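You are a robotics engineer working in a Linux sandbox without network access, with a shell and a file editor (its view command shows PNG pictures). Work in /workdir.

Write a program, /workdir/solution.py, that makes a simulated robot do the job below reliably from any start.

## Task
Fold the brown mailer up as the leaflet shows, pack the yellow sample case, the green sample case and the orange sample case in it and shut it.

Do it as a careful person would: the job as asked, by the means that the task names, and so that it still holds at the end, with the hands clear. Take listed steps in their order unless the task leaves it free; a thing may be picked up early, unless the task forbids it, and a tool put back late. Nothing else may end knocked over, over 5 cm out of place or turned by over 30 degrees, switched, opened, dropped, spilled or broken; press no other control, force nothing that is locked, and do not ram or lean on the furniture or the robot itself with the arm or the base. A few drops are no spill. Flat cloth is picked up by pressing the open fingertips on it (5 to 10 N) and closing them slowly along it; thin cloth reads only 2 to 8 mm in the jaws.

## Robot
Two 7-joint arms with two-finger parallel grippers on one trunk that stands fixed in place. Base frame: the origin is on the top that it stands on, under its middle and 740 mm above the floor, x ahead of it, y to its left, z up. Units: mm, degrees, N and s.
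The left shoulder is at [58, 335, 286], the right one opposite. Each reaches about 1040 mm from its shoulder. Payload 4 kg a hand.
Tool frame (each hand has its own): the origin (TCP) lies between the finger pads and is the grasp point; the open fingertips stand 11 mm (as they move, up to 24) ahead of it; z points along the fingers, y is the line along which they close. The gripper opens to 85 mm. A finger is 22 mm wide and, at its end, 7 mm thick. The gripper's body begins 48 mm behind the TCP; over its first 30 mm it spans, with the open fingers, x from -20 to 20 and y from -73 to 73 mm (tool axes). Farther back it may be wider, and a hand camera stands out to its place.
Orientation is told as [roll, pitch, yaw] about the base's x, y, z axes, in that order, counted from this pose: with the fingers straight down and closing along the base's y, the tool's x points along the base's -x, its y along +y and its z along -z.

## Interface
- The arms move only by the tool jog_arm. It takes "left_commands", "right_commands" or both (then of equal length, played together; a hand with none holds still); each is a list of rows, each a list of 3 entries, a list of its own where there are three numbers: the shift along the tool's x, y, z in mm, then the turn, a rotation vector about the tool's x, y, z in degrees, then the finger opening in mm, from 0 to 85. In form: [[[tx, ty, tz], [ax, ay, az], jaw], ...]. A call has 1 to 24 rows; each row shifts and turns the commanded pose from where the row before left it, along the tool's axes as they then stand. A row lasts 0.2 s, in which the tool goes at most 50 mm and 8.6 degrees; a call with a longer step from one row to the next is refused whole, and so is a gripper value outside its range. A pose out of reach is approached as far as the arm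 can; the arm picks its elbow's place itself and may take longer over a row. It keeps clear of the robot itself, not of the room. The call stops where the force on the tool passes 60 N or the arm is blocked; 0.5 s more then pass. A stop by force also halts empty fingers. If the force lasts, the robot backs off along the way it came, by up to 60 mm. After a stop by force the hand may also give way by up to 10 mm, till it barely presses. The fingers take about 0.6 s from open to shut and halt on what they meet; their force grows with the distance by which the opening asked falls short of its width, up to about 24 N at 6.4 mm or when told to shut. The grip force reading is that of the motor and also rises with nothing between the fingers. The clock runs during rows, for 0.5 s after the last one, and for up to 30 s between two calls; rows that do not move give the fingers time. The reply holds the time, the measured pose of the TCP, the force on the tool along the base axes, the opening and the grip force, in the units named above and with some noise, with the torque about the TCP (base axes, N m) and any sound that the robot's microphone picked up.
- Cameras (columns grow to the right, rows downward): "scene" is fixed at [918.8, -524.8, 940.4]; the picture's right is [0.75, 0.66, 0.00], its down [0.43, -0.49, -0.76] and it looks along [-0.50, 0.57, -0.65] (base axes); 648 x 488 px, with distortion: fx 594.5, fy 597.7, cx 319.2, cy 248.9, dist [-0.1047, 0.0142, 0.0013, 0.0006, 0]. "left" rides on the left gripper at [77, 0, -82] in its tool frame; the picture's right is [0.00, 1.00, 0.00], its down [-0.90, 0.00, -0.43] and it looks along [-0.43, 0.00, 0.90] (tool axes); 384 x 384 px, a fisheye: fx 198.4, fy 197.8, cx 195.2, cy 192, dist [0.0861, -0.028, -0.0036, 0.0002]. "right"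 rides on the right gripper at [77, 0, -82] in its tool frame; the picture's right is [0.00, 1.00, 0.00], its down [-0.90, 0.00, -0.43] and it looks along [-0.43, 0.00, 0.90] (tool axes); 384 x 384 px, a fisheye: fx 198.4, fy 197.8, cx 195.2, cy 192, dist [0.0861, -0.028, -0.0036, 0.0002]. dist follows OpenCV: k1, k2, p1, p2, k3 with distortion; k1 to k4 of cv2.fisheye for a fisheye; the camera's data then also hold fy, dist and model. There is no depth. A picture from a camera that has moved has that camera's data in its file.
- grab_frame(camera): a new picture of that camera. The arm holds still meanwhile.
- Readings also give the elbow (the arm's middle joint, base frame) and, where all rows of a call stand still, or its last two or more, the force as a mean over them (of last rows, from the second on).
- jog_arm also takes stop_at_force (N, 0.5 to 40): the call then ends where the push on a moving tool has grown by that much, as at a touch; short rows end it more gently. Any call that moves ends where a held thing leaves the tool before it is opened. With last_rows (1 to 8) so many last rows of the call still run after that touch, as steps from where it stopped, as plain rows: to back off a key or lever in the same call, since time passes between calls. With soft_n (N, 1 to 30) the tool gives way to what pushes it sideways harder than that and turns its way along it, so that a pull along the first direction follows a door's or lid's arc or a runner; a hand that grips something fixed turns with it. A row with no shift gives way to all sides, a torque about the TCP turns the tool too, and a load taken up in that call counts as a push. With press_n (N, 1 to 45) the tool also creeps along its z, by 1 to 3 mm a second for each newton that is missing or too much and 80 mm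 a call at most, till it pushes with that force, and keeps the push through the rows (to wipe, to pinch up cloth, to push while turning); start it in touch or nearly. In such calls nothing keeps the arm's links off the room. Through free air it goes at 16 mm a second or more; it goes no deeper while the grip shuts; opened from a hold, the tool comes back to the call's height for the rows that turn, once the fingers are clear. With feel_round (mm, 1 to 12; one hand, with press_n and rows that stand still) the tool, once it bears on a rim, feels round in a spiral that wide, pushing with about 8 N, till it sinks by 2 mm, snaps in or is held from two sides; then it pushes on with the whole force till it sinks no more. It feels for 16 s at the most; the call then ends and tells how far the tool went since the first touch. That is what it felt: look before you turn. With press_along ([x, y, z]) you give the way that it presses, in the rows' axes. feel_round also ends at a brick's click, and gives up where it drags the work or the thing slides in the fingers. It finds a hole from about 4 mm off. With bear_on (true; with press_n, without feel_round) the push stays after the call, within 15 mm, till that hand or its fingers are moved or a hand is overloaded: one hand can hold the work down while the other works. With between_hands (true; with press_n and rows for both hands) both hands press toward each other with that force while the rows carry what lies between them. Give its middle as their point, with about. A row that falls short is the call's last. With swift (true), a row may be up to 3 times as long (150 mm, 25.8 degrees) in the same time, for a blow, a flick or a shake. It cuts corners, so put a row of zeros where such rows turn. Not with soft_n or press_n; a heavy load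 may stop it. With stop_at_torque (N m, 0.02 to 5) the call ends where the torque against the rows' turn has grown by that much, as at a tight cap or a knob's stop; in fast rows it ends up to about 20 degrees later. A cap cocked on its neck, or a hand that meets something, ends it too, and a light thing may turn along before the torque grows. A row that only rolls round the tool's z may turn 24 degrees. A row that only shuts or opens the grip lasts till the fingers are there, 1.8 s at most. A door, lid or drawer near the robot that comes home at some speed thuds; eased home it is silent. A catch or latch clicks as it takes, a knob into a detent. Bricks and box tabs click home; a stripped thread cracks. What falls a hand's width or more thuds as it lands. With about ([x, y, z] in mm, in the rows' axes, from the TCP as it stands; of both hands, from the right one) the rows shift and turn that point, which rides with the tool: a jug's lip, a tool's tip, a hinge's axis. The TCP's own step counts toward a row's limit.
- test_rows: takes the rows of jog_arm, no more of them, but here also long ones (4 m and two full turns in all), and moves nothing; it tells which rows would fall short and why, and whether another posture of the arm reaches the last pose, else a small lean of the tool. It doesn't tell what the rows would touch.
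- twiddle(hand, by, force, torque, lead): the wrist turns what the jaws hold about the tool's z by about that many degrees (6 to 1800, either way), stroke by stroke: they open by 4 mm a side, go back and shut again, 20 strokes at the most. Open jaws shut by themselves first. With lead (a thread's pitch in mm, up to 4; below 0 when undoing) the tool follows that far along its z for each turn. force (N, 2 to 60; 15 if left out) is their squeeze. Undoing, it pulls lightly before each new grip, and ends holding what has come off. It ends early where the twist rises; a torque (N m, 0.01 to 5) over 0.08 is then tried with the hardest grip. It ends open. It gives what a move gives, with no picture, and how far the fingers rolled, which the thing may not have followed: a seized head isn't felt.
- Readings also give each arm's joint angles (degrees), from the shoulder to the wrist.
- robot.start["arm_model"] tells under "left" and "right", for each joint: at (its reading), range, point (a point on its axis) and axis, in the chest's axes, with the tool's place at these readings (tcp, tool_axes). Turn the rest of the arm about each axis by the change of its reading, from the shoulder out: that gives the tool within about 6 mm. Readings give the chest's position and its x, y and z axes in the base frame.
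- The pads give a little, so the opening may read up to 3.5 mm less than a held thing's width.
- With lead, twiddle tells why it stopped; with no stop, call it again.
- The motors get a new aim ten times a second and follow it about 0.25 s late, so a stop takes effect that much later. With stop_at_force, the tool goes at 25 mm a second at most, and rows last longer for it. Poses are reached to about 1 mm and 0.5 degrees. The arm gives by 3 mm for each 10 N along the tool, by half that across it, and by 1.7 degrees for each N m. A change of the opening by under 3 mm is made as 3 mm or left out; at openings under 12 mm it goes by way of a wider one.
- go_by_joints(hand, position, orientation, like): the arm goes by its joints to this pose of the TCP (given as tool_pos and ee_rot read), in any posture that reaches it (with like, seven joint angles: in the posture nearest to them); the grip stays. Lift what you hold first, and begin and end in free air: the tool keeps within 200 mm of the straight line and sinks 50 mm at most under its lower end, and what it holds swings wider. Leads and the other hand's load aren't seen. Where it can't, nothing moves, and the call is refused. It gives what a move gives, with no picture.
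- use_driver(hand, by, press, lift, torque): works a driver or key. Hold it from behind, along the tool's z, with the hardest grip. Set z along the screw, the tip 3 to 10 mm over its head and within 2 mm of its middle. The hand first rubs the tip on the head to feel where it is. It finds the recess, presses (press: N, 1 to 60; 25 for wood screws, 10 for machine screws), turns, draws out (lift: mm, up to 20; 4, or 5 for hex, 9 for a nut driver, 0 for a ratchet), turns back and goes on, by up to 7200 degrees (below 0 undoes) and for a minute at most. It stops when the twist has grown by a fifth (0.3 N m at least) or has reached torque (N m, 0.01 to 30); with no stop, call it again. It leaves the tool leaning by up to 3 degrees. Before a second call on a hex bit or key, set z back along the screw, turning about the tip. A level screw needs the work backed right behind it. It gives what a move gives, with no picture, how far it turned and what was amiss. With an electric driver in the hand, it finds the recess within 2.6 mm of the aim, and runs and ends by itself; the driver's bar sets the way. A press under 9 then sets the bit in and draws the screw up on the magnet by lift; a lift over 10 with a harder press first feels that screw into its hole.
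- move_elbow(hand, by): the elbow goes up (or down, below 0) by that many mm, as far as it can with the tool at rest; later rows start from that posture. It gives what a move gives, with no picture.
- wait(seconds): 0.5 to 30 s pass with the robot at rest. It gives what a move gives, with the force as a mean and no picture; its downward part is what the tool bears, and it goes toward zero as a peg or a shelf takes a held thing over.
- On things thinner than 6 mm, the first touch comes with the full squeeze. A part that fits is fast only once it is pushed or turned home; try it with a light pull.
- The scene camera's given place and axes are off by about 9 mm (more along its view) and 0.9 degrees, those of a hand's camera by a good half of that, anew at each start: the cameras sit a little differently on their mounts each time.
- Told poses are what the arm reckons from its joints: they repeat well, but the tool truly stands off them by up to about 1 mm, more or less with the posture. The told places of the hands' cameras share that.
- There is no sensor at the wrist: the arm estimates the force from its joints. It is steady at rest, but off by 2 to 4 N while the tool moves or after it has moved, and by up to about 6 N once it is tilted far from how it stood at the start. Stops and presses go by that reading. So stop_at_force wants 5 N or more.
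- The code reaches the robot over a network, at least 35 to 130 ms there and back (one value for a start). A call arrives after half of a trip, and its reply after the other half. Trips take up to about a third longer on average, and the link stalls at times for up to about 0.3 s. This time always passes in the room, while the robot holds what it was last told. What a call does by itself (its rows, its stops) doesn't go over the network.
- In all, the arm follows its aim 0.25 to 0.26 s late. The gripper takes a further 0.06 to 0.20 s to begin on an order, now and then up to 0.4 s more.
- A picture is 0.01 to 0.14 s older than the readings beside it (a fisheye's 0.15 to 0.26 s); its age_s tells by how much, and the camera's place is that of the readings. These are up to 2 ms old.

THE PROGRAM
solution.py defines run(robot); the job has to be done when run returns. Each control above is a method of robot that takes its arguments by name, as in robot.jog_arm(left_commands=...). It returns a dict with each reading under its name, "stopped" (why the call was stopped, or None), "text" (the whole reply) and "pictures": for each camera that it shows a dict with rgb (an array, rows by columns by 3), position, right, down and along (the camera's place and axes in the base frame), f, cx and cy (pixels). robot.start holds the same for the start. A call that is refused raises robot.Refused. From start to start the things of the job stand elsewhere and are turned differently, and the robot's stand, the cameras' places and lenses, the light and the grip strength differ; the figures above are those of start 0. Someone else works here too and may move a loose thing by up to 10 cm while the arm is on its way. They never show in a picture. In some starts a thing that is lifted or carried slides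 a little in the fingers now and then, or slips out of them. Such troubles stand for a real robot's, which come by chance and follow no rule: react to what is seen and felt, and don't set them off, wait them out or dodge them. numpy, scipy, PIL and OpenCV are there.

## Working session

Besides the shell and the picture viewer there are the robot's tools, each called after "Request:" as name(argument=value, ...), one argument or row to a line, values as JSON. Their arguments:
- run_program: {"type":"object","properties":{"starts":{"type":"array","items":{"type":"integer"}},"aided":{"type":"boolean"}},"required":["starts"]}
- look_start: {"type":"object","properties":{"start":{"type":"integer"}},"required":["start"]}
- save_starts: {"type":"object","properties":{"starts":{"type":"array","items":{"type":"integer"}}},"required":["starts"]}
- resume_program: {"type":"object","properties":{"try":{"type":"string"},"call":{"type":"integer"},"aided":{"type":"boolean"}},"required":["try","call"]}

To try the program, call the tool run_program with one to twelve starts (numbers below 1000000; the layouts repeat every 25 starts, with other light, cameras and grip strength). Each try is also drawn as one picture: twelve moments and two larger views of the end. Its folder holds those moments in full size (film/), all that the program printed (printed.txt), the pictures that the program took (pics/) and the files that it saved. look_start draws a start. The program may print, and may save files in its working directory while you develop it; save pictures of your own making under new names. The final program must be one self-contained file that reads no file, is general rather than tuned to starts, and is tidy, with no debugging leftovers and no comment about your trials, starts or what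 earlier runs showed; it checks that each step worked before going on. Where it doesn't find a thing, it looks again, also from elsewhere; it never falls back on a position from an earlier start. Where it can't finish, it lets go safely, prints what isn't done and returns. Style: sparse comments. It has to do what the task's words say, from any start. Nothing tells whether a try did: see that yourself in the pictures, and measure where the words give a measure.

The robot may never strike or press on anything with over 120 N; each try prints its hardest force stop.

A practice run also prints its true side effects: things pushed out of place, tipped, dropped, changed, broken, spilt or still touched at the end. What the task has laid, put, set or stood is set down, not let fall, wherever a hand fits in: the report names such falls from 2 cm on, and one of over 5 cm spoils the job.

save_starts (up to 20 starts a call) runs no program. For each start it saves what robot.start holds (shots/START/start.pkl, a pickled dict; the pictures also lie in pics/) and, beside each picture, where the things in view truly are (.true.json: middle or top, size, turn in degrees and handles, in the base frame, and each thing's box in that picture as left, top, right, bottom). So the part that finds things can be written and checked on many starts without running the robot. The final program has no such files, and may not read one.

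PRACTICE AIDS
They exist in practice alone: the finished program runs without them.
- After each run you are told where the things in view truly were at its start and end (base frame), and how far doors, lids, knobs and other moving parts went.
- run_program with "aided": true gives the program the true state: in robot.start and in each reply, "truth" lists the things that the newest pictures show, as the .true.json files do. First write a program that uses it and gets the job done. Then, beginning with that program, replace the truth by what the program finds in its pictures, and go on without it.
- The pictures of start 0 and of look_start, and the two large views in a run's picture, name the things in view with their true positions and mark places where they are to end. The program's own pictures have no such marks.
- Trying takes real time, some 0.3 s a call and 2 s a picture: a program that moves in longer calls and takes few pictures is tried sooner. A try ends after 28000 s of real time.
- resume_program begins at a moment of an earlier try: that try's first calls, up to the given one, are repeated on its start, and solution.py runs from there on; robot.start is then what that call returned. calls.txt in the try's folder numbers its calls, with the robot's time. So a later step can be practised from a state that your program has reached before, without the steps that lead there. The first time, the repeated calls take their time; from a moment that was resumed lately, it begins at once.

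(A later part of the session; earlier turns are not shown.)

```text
truly, at the end (base frame, mm): brown mailer right wall top middle [347.0, 184.0, 65.0], turned to 88.8 degrees (shut 90.0, open 0.0); brown mailer left wall top middle [338.0, -6.0, 65.0], turned to 83.8 degrees (shut 90.0, open 0.0); brown mailer right outer wall middle [347.0, 187.0, 33.0], turned to 89.6 degrees (shut 90.0, open 0.0); brown mailer left lid wing middle [337.0, 2.0, 40.0], turned to 90.6 degrees (shut 90.0, open 0.0); brown mailer left outer wall middle [337.0, -9.0, 33.0], turned to 89.6 degrees (shut 90.0, open 0.0); brown mailer right lid wing middle [345.0, 174.0, 40.0], turned to 94.9 degrees (shut 90.0, open 0.0); brown mailer left inner wall middle [338.0, -2.0, 34.0], turned to 95.5 degrees (shut 90.0, open 0.0); brown mailer right inner wall middle [346.0, 180.0, 34.0], turned to 90.6 degrees (shut 90.0, open 0.0); brown mailer lid middle [342.0, 89.0, 63.0], turned to 90.7 degrees (shut 90.0, open 0.0); brown mailer back wall middle [289.0, 91.0, 33.0], turned to 91.2 degrees (shut 90.0, open 0.0); brown mailer tuck flap middle [393.0, 86.0, 33.0], turned to 88.9 degrees (shut 90.0, open 0.0); brown mailer front wall middle [396.0, 86.0, 33.0], turned to 89.2 degrees (shut 90.0, open 0.0); red cord reel middle [260.0, -425.0, 15.0], turned 90.0 degrees; rod knob middle [150.0, -430.0, 11.0], turned -90.0 degrees
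truly, parts that move: brown mailer right front ear turns from 90 (shut) to 0 (open) degrees: -0 at the start, -16.9 to 156.3 on the way, 89.5 at the end; brown mailer right wall top turns from 90 (shut) to 0 (open) degrees: 0 at the start, 0 to 98.7 on the way, 88.8 at the end; brown mailer right inner wall turns from 90 (shut) to 0 (open) degrees: 0 at the start, 0 to 107.5 on the way, 90.6 at the end; brown mailer right outer wall turns from 90 (shut) to 0 (open) degrees: -0 at the start, -0.1 to 90.4 on the way, 89.6 at the end; brown mailer front wall turns from 90 (shut) to 0 (open) degrees: 0 at the start, 0 to 142.6 on the way, 89.2 at the end; brown mailer right back ear turns from 90 (shut) to 0 (open) degrees: 0 at the start, -63.7 to 167 on the way, 89.5 at the end; brown mailer back wall turns from 90 (shut) to 0 (open) degrees: -0 at the start, -0 to 158.4 on the way, 91.2 at the end; brown mailer left front ear turns from 90 (shut) to 0 (open) degrees: -0 at the start, -16.9 to 161 on the way, 89.5 at the end
The mailer is folded, packed and shut.

start 106: the program ran to its end; ended at 738 s after 329 calls; force stops 0; side effects: none; picture: runs/060_start106/film.png
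truly, at the start (base frame, mm): brown mailer middle [202.0, 83.0, 2.0], turned 76.0 degrees; yellow sample case middle [303.0, -204.0, 9.0], turned -20.0 degrees; brown mailer inside top [198.0, 84.0, 3.0], turned 76.0 degrees; green sample case middle [92.0, -230.0, 9.0], turned 34.0 degrees; orange sample case middle [193.0, 459.0, 9.0], turned 65.0 degrees; brown mailer right front ear middle [313.0, 177.0, 2.0], turned to -0.0 degrees (shut 90.0, open 0.0); brown mailer left front ear middle [255.0, -53.0, 2.0], turned to -0.0 degrees (shut 90.0, open 0.0); brown mailer right inner wall middle [251.0, 276.0, 2.0], turned to 0.0 degrees (shut 90.0, open 0.0); brown mailer front wall middle [285.0, 62.0, 2.0], turned to 0.0 degrees (shut 90.0, open 0.0); brown mailer right wall top middle [243.0, 242.0, 2.0], turned to 0.0 degrees (shut 90.0, open 0.0); brown mailer right outer wall middle [234.0, 209.0, 2.0], turned to -0.0 degrees (shut 90.0, open 0.0); brown mailer left outer wall middle [170.0, -43.0, 2.0], turned to -0.0 degrees (shut 90.0, open 0.0); brown mailer left wall top middle [162.0, -77.0, 2.0], turned to 0.0 degrees (shut 90.0, open 0.0); brown mailer left inner wall middle [153.0, -110.0, 2.0], turned to 0.0 degrees (shut 90.0, open 0.0); brown mailer right back ear middle [150.0, 219.0, 2.0], turned to 0.0 degrees (shut 90.0, open 0.0); brown mailer left back ear middle [91.0, -12.0, 2.0], turned to 0.0 degrees (shut 90.0, open 0.0)
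truly, at the end (base frame, mm): brown mailer left wall top middle [330.0, -9.0, 65.0], turned to 83.0 degrees (shut 90.0, open 0.0); brown mailer right wall top middle [330.0, 181.0, 65.0], turned to 83.9 degrees (shut 90.0, open 0.0); brown mailer left outer wall middle [330.0, -12.0, 33.0], turned to 89.6 degrees (shut 90.0, open 0.0); brown mailer left lid wing middle [329.0, 0.0, 39.0], turned to 92.0 degrees (shut 90.0, open 0.0); brown mailer right outer wall middle [330.0, 185.0, 33.0], turned to 89.6 degrees (shut 90.0, open 0.0); brown mailer left inner wall middle [330.0, -5.0, 34.0], turned to 96.3 degrees (shut 90.0, open 0.0); brown mailer right lid wing middle [329.0, 171.0, 39.0], turned to 94.3 degrees (shut 90.0, open 0.0); brown mailer right inner wall middle [330.0, 178.0, 34.0], turned to 95.4 degrees (shut 90.0, open 0.0); brown mailer lid middle [329.0, 86.0, 62.0], turned to 91.1 degrees (shut 90.0, open 0.0); brown mailer back wall middle [276.0, 86.0, 33.0], turned to 91.2 degrees (shut 90.0, open 0.0); red cord reel middle [260.0, -325.0, 15.0], turned 90.0 degrees; brown mailer front wall middle [384.0, 86.0, 33.0], turned to 89.2 degrees (shut 90.0, open 0.0); rod knob middle [150.0, -330.0, 11.0], turned -90.0 degrees; blue cord reel middle [230.0, -425.0, 15.0], turned 90.0 degrees; yellow cord reel middle [110.0, -420.0, 15.0], turned 90.0 degrees
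truly, parts that move: brown mailer right front ear turns from 90 (shut) to 0 (open) degrees: -0 at the start, -16.7 to 151.7 on the way, 89.5 at the end; brown mailer left front ear turns from 90 (shut) to 0 (open) degrees: -0 at the start, -16.7 to 157.3 on the way, 89.5 at the end; brown mailer right inner wall turns from 90 (shut) to 0 (open) degrees: 0 at the start, 0 to 106.5 on the way, 95.4 at the end; brown mailer front wall turns from 90 (shut) to 0 (open) degrees: 0 at the start, 0 to 142.5 on the way, 89.2 at the end; brown mailer right wall top turns from 90 (shut) to 0 (open) degrees: 0 at the start, 0 to 98.4 on the way, 83.9 at the end; brown mailer right outer wall turns from 90 (shut) to 0 (open) degrees: -0 at the start, -0 to 90.4 on the way, 89.6 at the end; brown mailer left outer wall turns from 90 (shut) to 0 (open) degrees: -0 at the start, -0 to 90.4 on the way, 89.6 at the end; brown mailer left wall top turns from 90 (shut) to 0 (open) degrees: 0 at the start, -0.3 to 98.8 on the way, 83 at the end
The mailer is folded, packed and shut.

start 107: the program ran to its end; ended at 723 s after 322 calls; force stops 0; side effects: none; picture: runs/060_start107/film.png
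truly, at the start (base frame, mm): brown mailer middle [239.0, 94.0, 2.0], turned 90.0 degrees; yellow sample case middle [79.0, -123.0, 9.0], turned 1.0 degrees; brown mailer inside top [235.0, 94.0, 3.0], turned 90.0 degrees; green sample case middle [149.0, -209.0, 9.0], turned 148.0 degrees; orange sample case middle [297.0, 413.0, 9.0], turned 151.0 degrees; brown mailer left front ear middle [323.0, -25.0, 2.0], turned to -0.0 degrees (shut 90.0, open 0.0); brown mailer front wall middle [324.0, 94.0, 2.0], turned to 0.0 degrees (shut 90.0, open 0.0); brown mailer left outer wall middle [239.0, -36.0, 2.0], turned to -0.0 degrees (shut 90.0, open 0.0); brown mailer left wall top middle [239.0, -71.0, 2.0], turned to 0.0 degrees (shut 90.0, open 0.0); brown mailer left inner wall middle [239.0, -105.0, 2.0], turned to 0.0 degrees (shut 90.0, open 0.0); brown mailer right front ear middle [323.0, 213.0, 2.0], turned to -0.0 degrees (shut 90.0, open 0.0); brown mailer right inner wall middle [239.0, 293.0, 2.0], turned to 0.0 degrees (shut 90.0, open 0.0); brown mailer left back ear middle [155.0, -24.0, 2.0], turned to 0.0 degrees (shut 90.0, open 0.0); brown mailer right wall top middle [239.0, 259.0, 2.0], turned to 0.0 degrees (shut 90.0, open 0.0); brown mailer right outer wall middle [239.0, 224.0, 2.0], turned to -0.0 degrees (shut 90.0, open 0.0); brown mailer back wall middle [153.0, 94.0, 2.0], turned to -0.0 degrees (shut 90.0, open 0.0)
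truly, at the end (base frame, mm): brown mailer left wall top middle [335.0, -9.0, 65.0], turned to 81.4 degrees (shut 90.0, open 0.0); brown mailer right wall top middle [325.0, 181.0, 65.0], turned to 81.2 degrees (shut 90.0, open 0.0); brown mailer left outer wall middle [336.0, -12.0, 33.0], turned to 89.6 degrees (shut 90.0, open 0.0); brown mailer left lid wing middle [334.0, 1.0, 40.0], turned to 94.0 degrees (shut 90.0, open 0.0); brown mailer left inner wall middle [335.0, -5.0, 35.0], turned to 97.9 degrees (shut 90.0, open 0.0); brown mailer right lid wing middle [325.0, 172.0, 40.0], turned to 93.4 degrees (shut 90.0, open 0.0); brown mailer right outer wall middle [325.0, 185.0, 33.0], turned to 89.6 degrees (shut 90.0, open 0.0); brown mailer right inner wall middle [325.0, 177.0, 35.0], turned to 98.0 degrees (shut 90.0, open 0.0); brown mailer lid middle [330.0, 86.0, 63.0], turned to 90.4 degrees (shut 90.0, open 0.0); brown mailer back wall middle [277.0, 83.0, 33.0], turned to 91.1 degrees (shut 90.0, open 0.0); brown mailer front wall middle [385.0, 89.0, 33.0], turned to 89.3 degrees (shut 90.0, open 0.0); red cord reel middle [260.0, -375.0, 15.0], turned 90.0 degrees; rod knob middle [150.0, -380.0, 11.0], turned -90.0 degrees; blue cord reel middle [230.0, -475.0, 15.0], turned 90.0 degrees
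truly, parts that move: brown mailer left front ear turns from 90 (shut) to 0 (open) degrees: -0 at the start, -12.8 to 160.3 on the way, 89.5 at the end; brown mailer front wall turns from 90 (shut) to 0 (open) degrees: 0 at the start, 0 to 141.1 on the way, 89.3 at the end; brown mailer left outer wall turns from 90 (shut) to 0 (open) degrees: -0 at the start, -0 to 90.4 on the way, 89.6 at the end; brown mailer left wall top turns from 90 (shut) to 0 (open) degrees: 0 at the start, -0.4 to 99 on the way, 81.4 at the end; brown mailer left inner wall turns from 90 (shut) to 0 (open) degrees: 0 at the start, 0 to 108.9 on the way, 97.9 at the end; brown mailer right front ear turns from 90 (shut) to 0 (open) degrees: -0 at the start, -12.8 to 154.9 on the way, 89.5 at the end; brown mailer right inner wall turns from 90 (shut) to 0 (open) degrees: 0 at the start, 0 to 107.4 on the way, 98 at the end; brown mailer left back ear turns from 90 (shut) to 0 (open) degrees: 0 at the start, -63.7 to 154.5 on the way, 89.5 at the end
The mailer is folded, packed and shut.

start 108: the program ran to its end; ended at 707 s after 312 calls; force stops 0; side effects: none; picture: runs/060_start108/film.png
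truly, at the start (base frame, mm): brown mailer middle [276.0, 106.0, 2.0], turned 93.0 degrees; yellow sample case middle [275.0, -212.0, 9.0], turned -83.0 degrees; brown mailer inside top [272.0, 106.0, 3.0], turned 93.0 degrees; green sample case middle [-5.0, -197.0, 9.0], turned -110.0 degrees; orange sample case middle [265.0, 447.0, 9.0], turned -80.0 degrees; brown mailer left front ear middle [367.0, -7.0, 2.0], turned to -0.0 degrees (shut 90.0, open 0.0); brown mailer left inner wall middle [288.0, -92.0, 2.0], turned to 0.0 degrees (shut 90.0, open 0.0); brown mailer left wall top middle [286.0, -58.0, 2.0], turned to 0.0 degrees (shut 90.0, open 0.0); brown mailer left outer wall middle [284.0, -23.0, 2.0], turned to -0.0 degrees (shut 90.0, open 0.0); brown mailer front wall middle [361.0, 112.0, 2.0], turned to 0.0 degrees (shut 90.0, open 0.0); brown mailer left back ear middle [199.0, -17.0, 2.0], turned to 0.0 degrees (shut 90.0, open 0.0); red cord reel middle [260.0, -325.0, 15.0], turned 90.0 degrees; brown mailer right front ear middle [352.0, 230.0, 2.0], turned to -0.0 degrees (shut 90.0, open 0.0); brown mailer right inner wall middle [264.0, 305.0, 2.0], turned to 0.0 degrees (shut 90.0, open 0.0); brown mailer back wall middle [190.0, 101.0, 2.0], turned to -0.0 degrees (shut 90.0, open 0.0); brown mailer right wall top middle [266.0, 271.0, 2.0], turned to 0.0 degrees (shut 90.0, open 0.0)
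truly, at the end (base frame, mm): brown mailer left wall top middle [329.0, -6.0, 65.0], turned to 81.1 degrees (shut 90.0, open 0.0); brown mailer right wall top middle [323.0, 184.0, 65.0], turned to 86.2 degrees (shut 90.0, open 0.0); brown mailer left lid wing middle [328.0, 3.0, 40.0], turned to 92.7 degrees (shut 90.0, open 0.0); brown mailer left outer wall middle [329.0, -9.0, 33.0], turned to 89.6 degrees (shut 90.0, open 0.0); brown mailer left inner wall middle [329.0, -2.0, 35.0], turned to 98.1 degrees (shut 90.0, open 0.0); brown mailer right lid wing middle [323.0, 175.0, 40.0], turned to 91.7 degrees (shut 90.0, open 0.0); brown mailer right outer wall middle [323.0, 187.0, 33.0], turned to 89.6 degrees (shut 90.0, open 0.0); brown mailer right inner wall middle [324.0, 180.0, 34.0], turned to 93.1 degrees (shut 90.0, open 0.0); brown mailer lid middle [326.0, 89.0, 63.0], turned to 90.1 degrees (shut 90.0, open 0.0); brown mailer back wall middle [273.0, 88.0, 33.0], turned to 91.2 degrees (shut 90.0, open 0.0); red cord reel middle [260.0, -325.0, 15.0], turned 90.0 degrees; brown mailer tuck flap middle [377.0, 90.0, 34.0], turned to 89.5 degrees (shut 90.0, open 0.0); brown mailer front wall middle [380.0, 90.0, 33.0], turned to 89.2 degrees (shut 90.0, open 0.0); rod knob middle [150.0, -330.0, 11.0], turned -90.0 degrees; blue cord reel middle [230.0, -425.0, 15.0], turned 90.0 degrees; yellow cord reel middle [110.0, -420.0, 15.0], turned 90.0 degrees
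truly, parts that move: brown mailer left front ear turns from 90 (shut) to 0 (open) degrees: -0 at the start, -16 to 160.8 on the way, 89.5 at the end; brown mailer left inner wall turns from 90 (shut) to 0 (open) degrees: 0 at the start, 0 to 108.7 on the way, 98.1 at the end; brown mailer left wall top turns from 90 (shut) to 0 (open) degrees: 0 at the start, -0.4 to 98.4 on the way, 81.1 at the end; brown mailer left outer wall turns from 90 (shut) to 0 (open) degrees: -0 at the start, -0 to 90.4 on the way, 89.6 at the end; brown mailer front wall turns from 90 (shut) to 0 (open) degrees: 0 at the start, 0 to 142.3 on the way, 89.2 at the end; brown mailer left back ear turns from 90 (shut) to 0 (open) degrees: 0 at the start, -61.2 to 151.6 on the way, 89.5 at the end; brown mailer right front ear turns from 90 (shut) to 0 (open) degrees: -0 at the start, -16 to 158.7 on the way, 89.5 at the end; brown mailer right inner wall turns from 90 (shut) to 0 (open) degrees: 0 at the start, -0.1 to 107.3 on the way, 93.1 at the end
The mailer is folded, packed and shut.

start 109: the program ran to its end; ended at 810 s after 375 calls; force stops 0; side effects: none; picture: runs/060_start109/film.png
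truly, at the start (base frame, mm): brown mailer middle [192.0, 161.0, 2.0], turned 56.0 degrees; yellow sample case middle [270.0, -182.0, 9.0], turned 123.0 degrees; brown mailer inside top [189.0, 163.0, 3.0], turned 56.0 degrees; green sample case middle [109.0, -219.0, 9.0], turned -23.0 degrees; orange sample case middle [198.0, 424.0, 9.0], turned -14.0 degrees; brown mailer front wall middle [263.0, 114.0, 2.0], turned to 0.0 degrees (shut 90.0, open 0.0); brown mailer left front ear middle [196.0, 15.0, 2.0], turned to -0.0 degrees (shut 90.0, open 0.0); brown mailer right front ear middle [328.0, 213.0, 2.0], turned to -0.0 degrees (shut 90.0, open 0.0); brown mailer left outer wall middle [120.0, 53.0, 2.0], turned to -0.0 degrees (shut 90.0, open 0.0); brown mailer left wall top middle [101.0, 23.0, 2.0], turned to 0.0 degrees (shut 90.0, open 0.0); brown mailer left inner wall middle [82.0, -5.0, 2.0], turned to 0.0 degrees (shut 90.0, open 0.0); brown mailer right outer wall middle [264.0, 269.0, 2.0], turned to -0.0 degrees (shut 90.0, open 0.0); brown mailer right inner wall middle [302.0, 327.0, 2.0], turned to 0.0 degrees (shut 90.0, open 0.0); brown mailer right wall top middle [283.0, 298.0, 2.0], turned to 0.0 degrees (shut 90.0, open 0.0); red cord reel middle [260.0, -325.0, 15.0], turned 90.0 degrees; brown mailer back wall middle [121.0, 208.0, 2.0], turned to -0.0 degrees (shut 90.0, open 0.0)
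truly, at the end (base frame, mm): brown mailer left wall top middle [331.0, -7.0, 65.0], turned to 81.0 degrees (shut 90.0, open 0.0); brown mailer right wall top middle [328.0, 183.0, 65.0], turned to 86.2 degrees (shut 90.0, open 0.0); brown mailer left outer wall middle [331.0, -11.0, 33.0], turned to 89.6 degrees (shut 90.0, open 0.0); brown mailer left lid wing middle [330.0, 2.0, 40.0], turned to 91.9 degrees (shut 90.0, open 0.0); brown mailer right outer wall middle [328.0, 186.0, 33.0], turned to 89.6 degrees (shut 90.0, open 0.0); brown mailer right lid wing middle [327.0, 173.0, 40.0], turned to 94.0 degrees (shut 90.0, open 0.0); brown mailer left inner wall middle [331.0, -4.0, 35.0], turned to 98.2 degrees (shut 90.0, open 0.0); brown mailer right inner wall middle [328.0, 179.0, 34.0], turned to 93.1 degrees (shut 90.0, open 0.0); brown mailer lid middle [329.0, 88.0, 63.0], turned to 90.9 degrees (shut 90.0, open 0.0); brown mailer back wall middle [276.0, 87.0, 33.0], turned to 91.1 degrees (shut 90.0, open 0.0); red cord reel middle [260.0, -325.0, 15.0], turned 90.0 degrees; brown mailer tuck flap middle [381.0, 89.0, 33.0], turned to 88.7 degrees (shut 90.0, open 0.0); brown mailer front wall middle [384.0, 89.0, 33.0], turned to 89.3 degrees (shut 90.0, open 0.0); rod knob middle [150.0, -330.0, 11.0], turned -90.0 degrees; blue cord reel middle [230.0, -425.0, 15.0], turned 90.0 degrees; yellow cord reel middle [110.0, -420.0, 15.0], turned 90.0 degrees
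truly, parts that move: brown mailer front wall turns from 90 (shut) to 0 (open) degrees: 0 at the start, -0.6 to 143.7 on the way, 89.3 at the end; brown mailer left front ear turns from 90 (shut) to 0 (open) degrees: -0 at the start, -19.7 to 158.9 on the way, 89.5 at the end; brown mailer right front ear turns from 90 (shut) to 0 (open) degrees: -0 at the start, -19.7 to 157.8 on the way, 89.5 at the end; brown mailer left outer wall turns from 90 (shut) to 0 (open) degrees: -0 at the start, -0 to 90.4 on the way, 89.6 at the end; brown mailer left wall top turns from 90 (shut) to 0 (open) degrees: 0 at the start, -0.4 to 99 on the way, 81 at the end; brown mailer left inner wall turns from 90 (shut) to 0 (open) degrees: 0 at the start, 0 to 110.4 on the way, 98.2 at the end; brown mailer right outer wall turns from 90 (shut) to 0 (open) degrees: -0 at the start, -0 to 90.4 on the way, 89.6 at the end; brown mailer right inner wall turns from 90 (shut) to 0 (open) degrees: 0 at the start, -0.1 to 109.4 on the way, 93.1 at the end
The mailer is folded, packed and shut.

start 110: the program ran to its end; ended at 766 s after 350 calls; force stops 0; side effects: none; picture: runs/060_start110/film.png
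truly, at the start (base frame, mm): brown mailer middle [212.0, 176.0, 2.0], turned 102.0 degrees; yellow sample case middle [220.0, -147.0, 9.0], turned 41.0 degrees; brown mailer inside top [208.0, 176.0, 3.0], turned 102.0 degrees; green sample case middle [67.0, -172.0, 9.0], turned -61.0 degrees; orange sample case middle [240.0, 465.0, 9.0], turned 148.0 degrees; brown mailer left front ear middle [318.0, 77.0, 2.0], turned to -0.0 degrees (shut 90.0, open 0.0); brown mailer left outer wall middle [238.0, 49.0, 2.0], turned to -0.0 degrees (shut 90.0, open 0.0); brown mailer left wall top middle [245.0, 15.0, 2.0], turned to 0.0 degrees (shut 90.0, open 0.0); brown mailer left inner wall middle [251.0, -19.0, 2.0], turned to 0.0 degrees (shut 90.0, open 0.0); brown mailer front wall middle [295.0, 193.0, 2.0], turned to 0.0 degrees (shut 90.0, open 0.0); brown mailer left back ear middle [153.0, 43.0, 2.0], turned to 0.0 degrees (shut 90.0, open 0.0); brown mailer back wall middle [128.0, 159.0, 2.0], turned to -0.0 degrees (shut 90.0, open 0.0); brown mailer right front ear middle [270.0, 310.0, 2.0], turned to -0.0 degrees (shut 90.0, open 0.0); brown mailer right inner wall middle [172.0, 371.0, 2.0], turned to 0.0 degrees (shut 90.0, open 0.0); brown mailer left lid wing middle [67.0, 34.0, 2.0], turned to 0.0 degrees (shut 90.0, open 0.0); brown mailer right outer wall middle [185.0, 304.0, 2.0], turned to -0.0 degrees (shut 90.0, open 0.0)
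truly, at the end (base frame, mm): brown mailer left wall top middle [334.0, -9.0, 65.0], turned to 83.4 degrees (shut 90.0, open 0.0); brown mailer right wall top middle [328.0, 182.0, 65.0], turned to 83.1 degrees (shut 90.0, open 0.0); brown mailer left outer wall middle [334.0, -12.0, 33.0], turned to 89.6 degrees (shut 90.0, open 0.0); brown mailer left lid wing middle [333.0, 1.0, 40.0], turned to 93.5 degrees (shut 90.0, open 0.0); brown mailer right lid wing middle [327.0, 172.0, 40.0], turned to 92.3 degrees (shut 90.0, open 0.0); brown mailer right outer wall middle [327.0, 185.0, 33.0], turned to 89.6 degrees (shut 90.0, open 0.0); brown mailer left inner wall middle [334.0, -5.0, 34.0], turned to 95.9 degrees (shut 90.0, open 0.0); brown mailer right inner wall middle [328.0, 178.0, 34.0], turned to 96.2 degrees (shut 90.0, open 0.0); brown mailer lid middle [330.0, 86.0, 63.0], turned to 90.7 degrees (shut 90.0, open 0.0); brown mailer back wall middle [277.0, 85.0, 33.0], turned to 91.2 degrees (shut 90.0, open 0.0); red cord reel middle [260.0, -325.0, 15.0], turned 90.0 degrees; brown mailer tuck flap middle [382.0, 88.0, 33.0], turned to 89.0 degrees (shut 90.0, open 0.0); brown mailer front wall middle [385.0, 88.0, 33.0], turned to 89.2 degrees (shut 90.0, open 0.0); rod knob middle [150.0, -330.0, 11.0], turned -90.0 degrees; blue cord reel middle [230.0, -425.0, 15.0], turned 90.0 degrees; yellow cord reel middle [110.0, -420.0, 15.0], turned 90.0 degrees
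truly, parts that move: brown mailer left front ear turns from 90 (shut) to 0 (open) degrees: -0 at the start, -12.9 to 161.5 on the way, 89.5 at the end; brown mailer left outer wall turns from 90 (shut) to 0 (open) degrees: -0 at the start, -0.1 to 90.4 on the way, 89.6 at the end; brown mailer left wall top turns from 90 (shut) to 0 (open) degrees: 0 at the start, -0.4 to 98 on the way, 83.4 at the end; brown mailer left inner wall turns from 90 (shut) to 0 (open) degrees: 0 at the start, 0 to 109 on the way, 95.9 at the end; brown mailer front wall turns from 90 (shut) to 0 (open) degrees: 0 at the start, 0 to 141.1 on the way, 89.2 at the end; brown mailer left back ear turns from 90 (shut) to 0 (open) degrees: 0 at the start, -61.2 to 153.4 on the way, 89.5 at the end; brown mailer back wall turns from 90 (shut) to 0 (open) degrees: -0 at the start, -0.1 to 157.6 on the way, 91.2 at the end; brown mailer right front ear turns from 90 (shut) to 0 (open) degrees: -0 at the start, -12.9 to 154.9 on the way, 89.5 at the end
The mailer is folded, packed and shut.

start 111: the program ran to its end; ended at 728 s after 306 calls; force stops 0; side effects: none; picture: runs/060_start111/film.png
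truly, at the start (base frame, mm): brown mailer middle [200.0, 147.0, 2.0], turned 121.0 degrees; yellow sample case middle [263.0, -202.0, 9.0], turned -118.0 degrees; brown mailer inside top [196.0, 145.0, 3.0], turned 121.0 degrees; green sample case middle [76.0, -169.0, 9.0], turned -139.0 degrees; orange sample case middle [252.0, 428.0, 9.0], turned 8.0 degrees; brown mailer left front ear middle [333.0, 89.0, 2.0], turned to -0.0 degrees (shut 90.0, open 0.0); brown mailer left inner wall middle [303.0, -23.0, 2.0], turned to 0.0 degrees (shut 90.0, open 0.0); brown mailer left wall top middle [285.0, 6.0, 2.0], turned to 0.0 degrees (shut 90.0, open 0.0); brown mailer left outer wall middle [267.0, 36.0, 2.0], turned to -0.0 degrees (shut 90.0, open 0.0); brown mailer left back ear middle [189.0, 2.0, 2.0], turned to 0.0 degrees (shut 90.0, open 0.0); brown mailer front wall middle [272.0, 191.0, 2.0], turned to 0.0 degrees (shut 90.0, open 0.0); brown mailer back wall middle [126.0, 102.0, 2.0], turned to -0.0 degrees (shut 90.0, open 0.0); brown mailer left lid wing middle [112.0, -35.0, 2.0], turned to 0.0 degrees (shut 90.0, open 0.0); brown mailer right front ear middle [210.0, 292.0, 2.0], turned to -0.0 degrees (shut 90.0, open 0.0); brown mailer lid middle [55.0, 59.0, 2.0], turned to -0.0 degrees (shut 90.0, open 0.0); brown mailer right outer wall middle [132.0, 258.0, 2.0], turned to -0.0 degrees (shut 90.0, open 0.0)
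truly, at the end (base frame, mm): brown mailer left wall top middle [328.0, -3.0, 65.0], turned to 84.0 degrees (shut 90.0, open 0.0); brown mailer right wall top middle [325.0, 187.0, 65.0], turned to 80.8 degrees (shut 90.0, open 0.0); brown mailer left lid wing middle [328.0, 6.0, 40.0], turned to 92.9 degrees (shut 90.0, open 0.0); brown mailer left outer wall middle [328.0, -7.0, 33.0], turned to 89.6 degrees (shut 90.0, open 0.0); brown mailer left inner wall middle [328.0, 0.0, 34.0], turned to 95.3 degrees (shut 90.0, open 0.0); brown mailer right lid wing middle [324.0, 178.0, 40.0], turned to 93.0 degrees (shut 90.0, open 0.0); brown mailer right outer wall middle [325.0, 190.0, 33.0], turned to 89.6 degrees (shut 90.0, open 0.0); brown mailer right inner wall middle [325.0, 183.0, 35.0], turned to 98.5 degrees (shut 90.0, open 0.0); brown mailer lid middle [326.0, 92.0, 63.0], turned to 90.1 degrees (shut 90.0, open 0.0); brown mailer back wall middle [273.0, 91.0, 33.0], turned to 91.2 degrees (shut 90.0, open 0.0); red cord reel middle [260.0, -325.0, 15.0], turned 90.0 degrees; brown mailer tuck flap middle [378.0, 93.0, 34.0], turned to 89.6 degrees (shut 90.0, open 0.0); brown mailer front wall middle [381.0, 93.0, 33.0], turned to 89.2 degrees (shut 90.0, open 0.0); rod knob middle [150.0, -330.0, 11.0], turned -90.0 degrees; blue cord reel middle [230.0, -425.0, 15.0], turned 90.0 degrees; yellow cord reel middle [110.0, -420.0, 15.0], turned 90.0 degrees
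truly, parts that move: brown mailer left front ear turns from 90 (shut) to 0 (open) degrees: -0 at the start, -12.9 to 159.3 on the way, 89.5 at the end; brown mailer left inner wall turns from 90 (shut) to 0 (open) degrees: 0 at the start, 0 to 109.1 on the way, 95.3 at the end; brown mailer left wall top turns from 90 (shut) to 0 (open) degrees: 0 at the start, -0.4 to 98.8 on the way, 84 at the end; brown mailer left outer wall turns from 90 (shut) to 0 (open) degrees: -0 at the start, -0 to 90.4 on the way, 89.6 at the end; brown mailer left back ear turns from 90 (shut) to 0 (open) degrees: 0 at the start, -62.4 to 156.2 on the way, 89.5 at the end; brown mailer front wall turns from 90 (shut) to 0 (open) degrees: 0 at the start, 0 to 141.1 on the way, 89.2 at the end; brown mailer back wall turns from 90 (shut) to 0 (open) degrees: -0 at the start, -0 to 157.9 on the way, 91.2 at the end; brown mailer left lid wing turns from 90 (shut) to 0 (open) degrees: 0 at the start, 0 to 159.7 on the way, 92.9 at the end
The mailer is folded, packed and shut.
```

```bash
cd /workdir; ls; ls runs | tail -20; ls runs/060_start102; cat runs/060_start102/printed.txt
```

```text
__pycache__
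pics
runs
shots
solution.py
src
src_bak053
src_bak057
src_bak059
start0
tools
view
057_start96
057_start97
057_start99
058_start66
059_start66
059_start75
059_start91
059_start96
060_start100
060_start101
060_start102
060_start103
060_start104
060_start105
060_start106
060_start107
060_start108
060_start109
060_start110
060_start111
calls.txt
film
film.png
pics
printed.txt
solution.py
Could not lock the right side wall: it did not come out right. Not done: lock the right side wall; lock the left side wall; pack the yellow case; pack the green case; pack the orange case; close the cases up; fold the right wing; fold the left wing; bend the flap; tuck the flap in; press the lid shut
```

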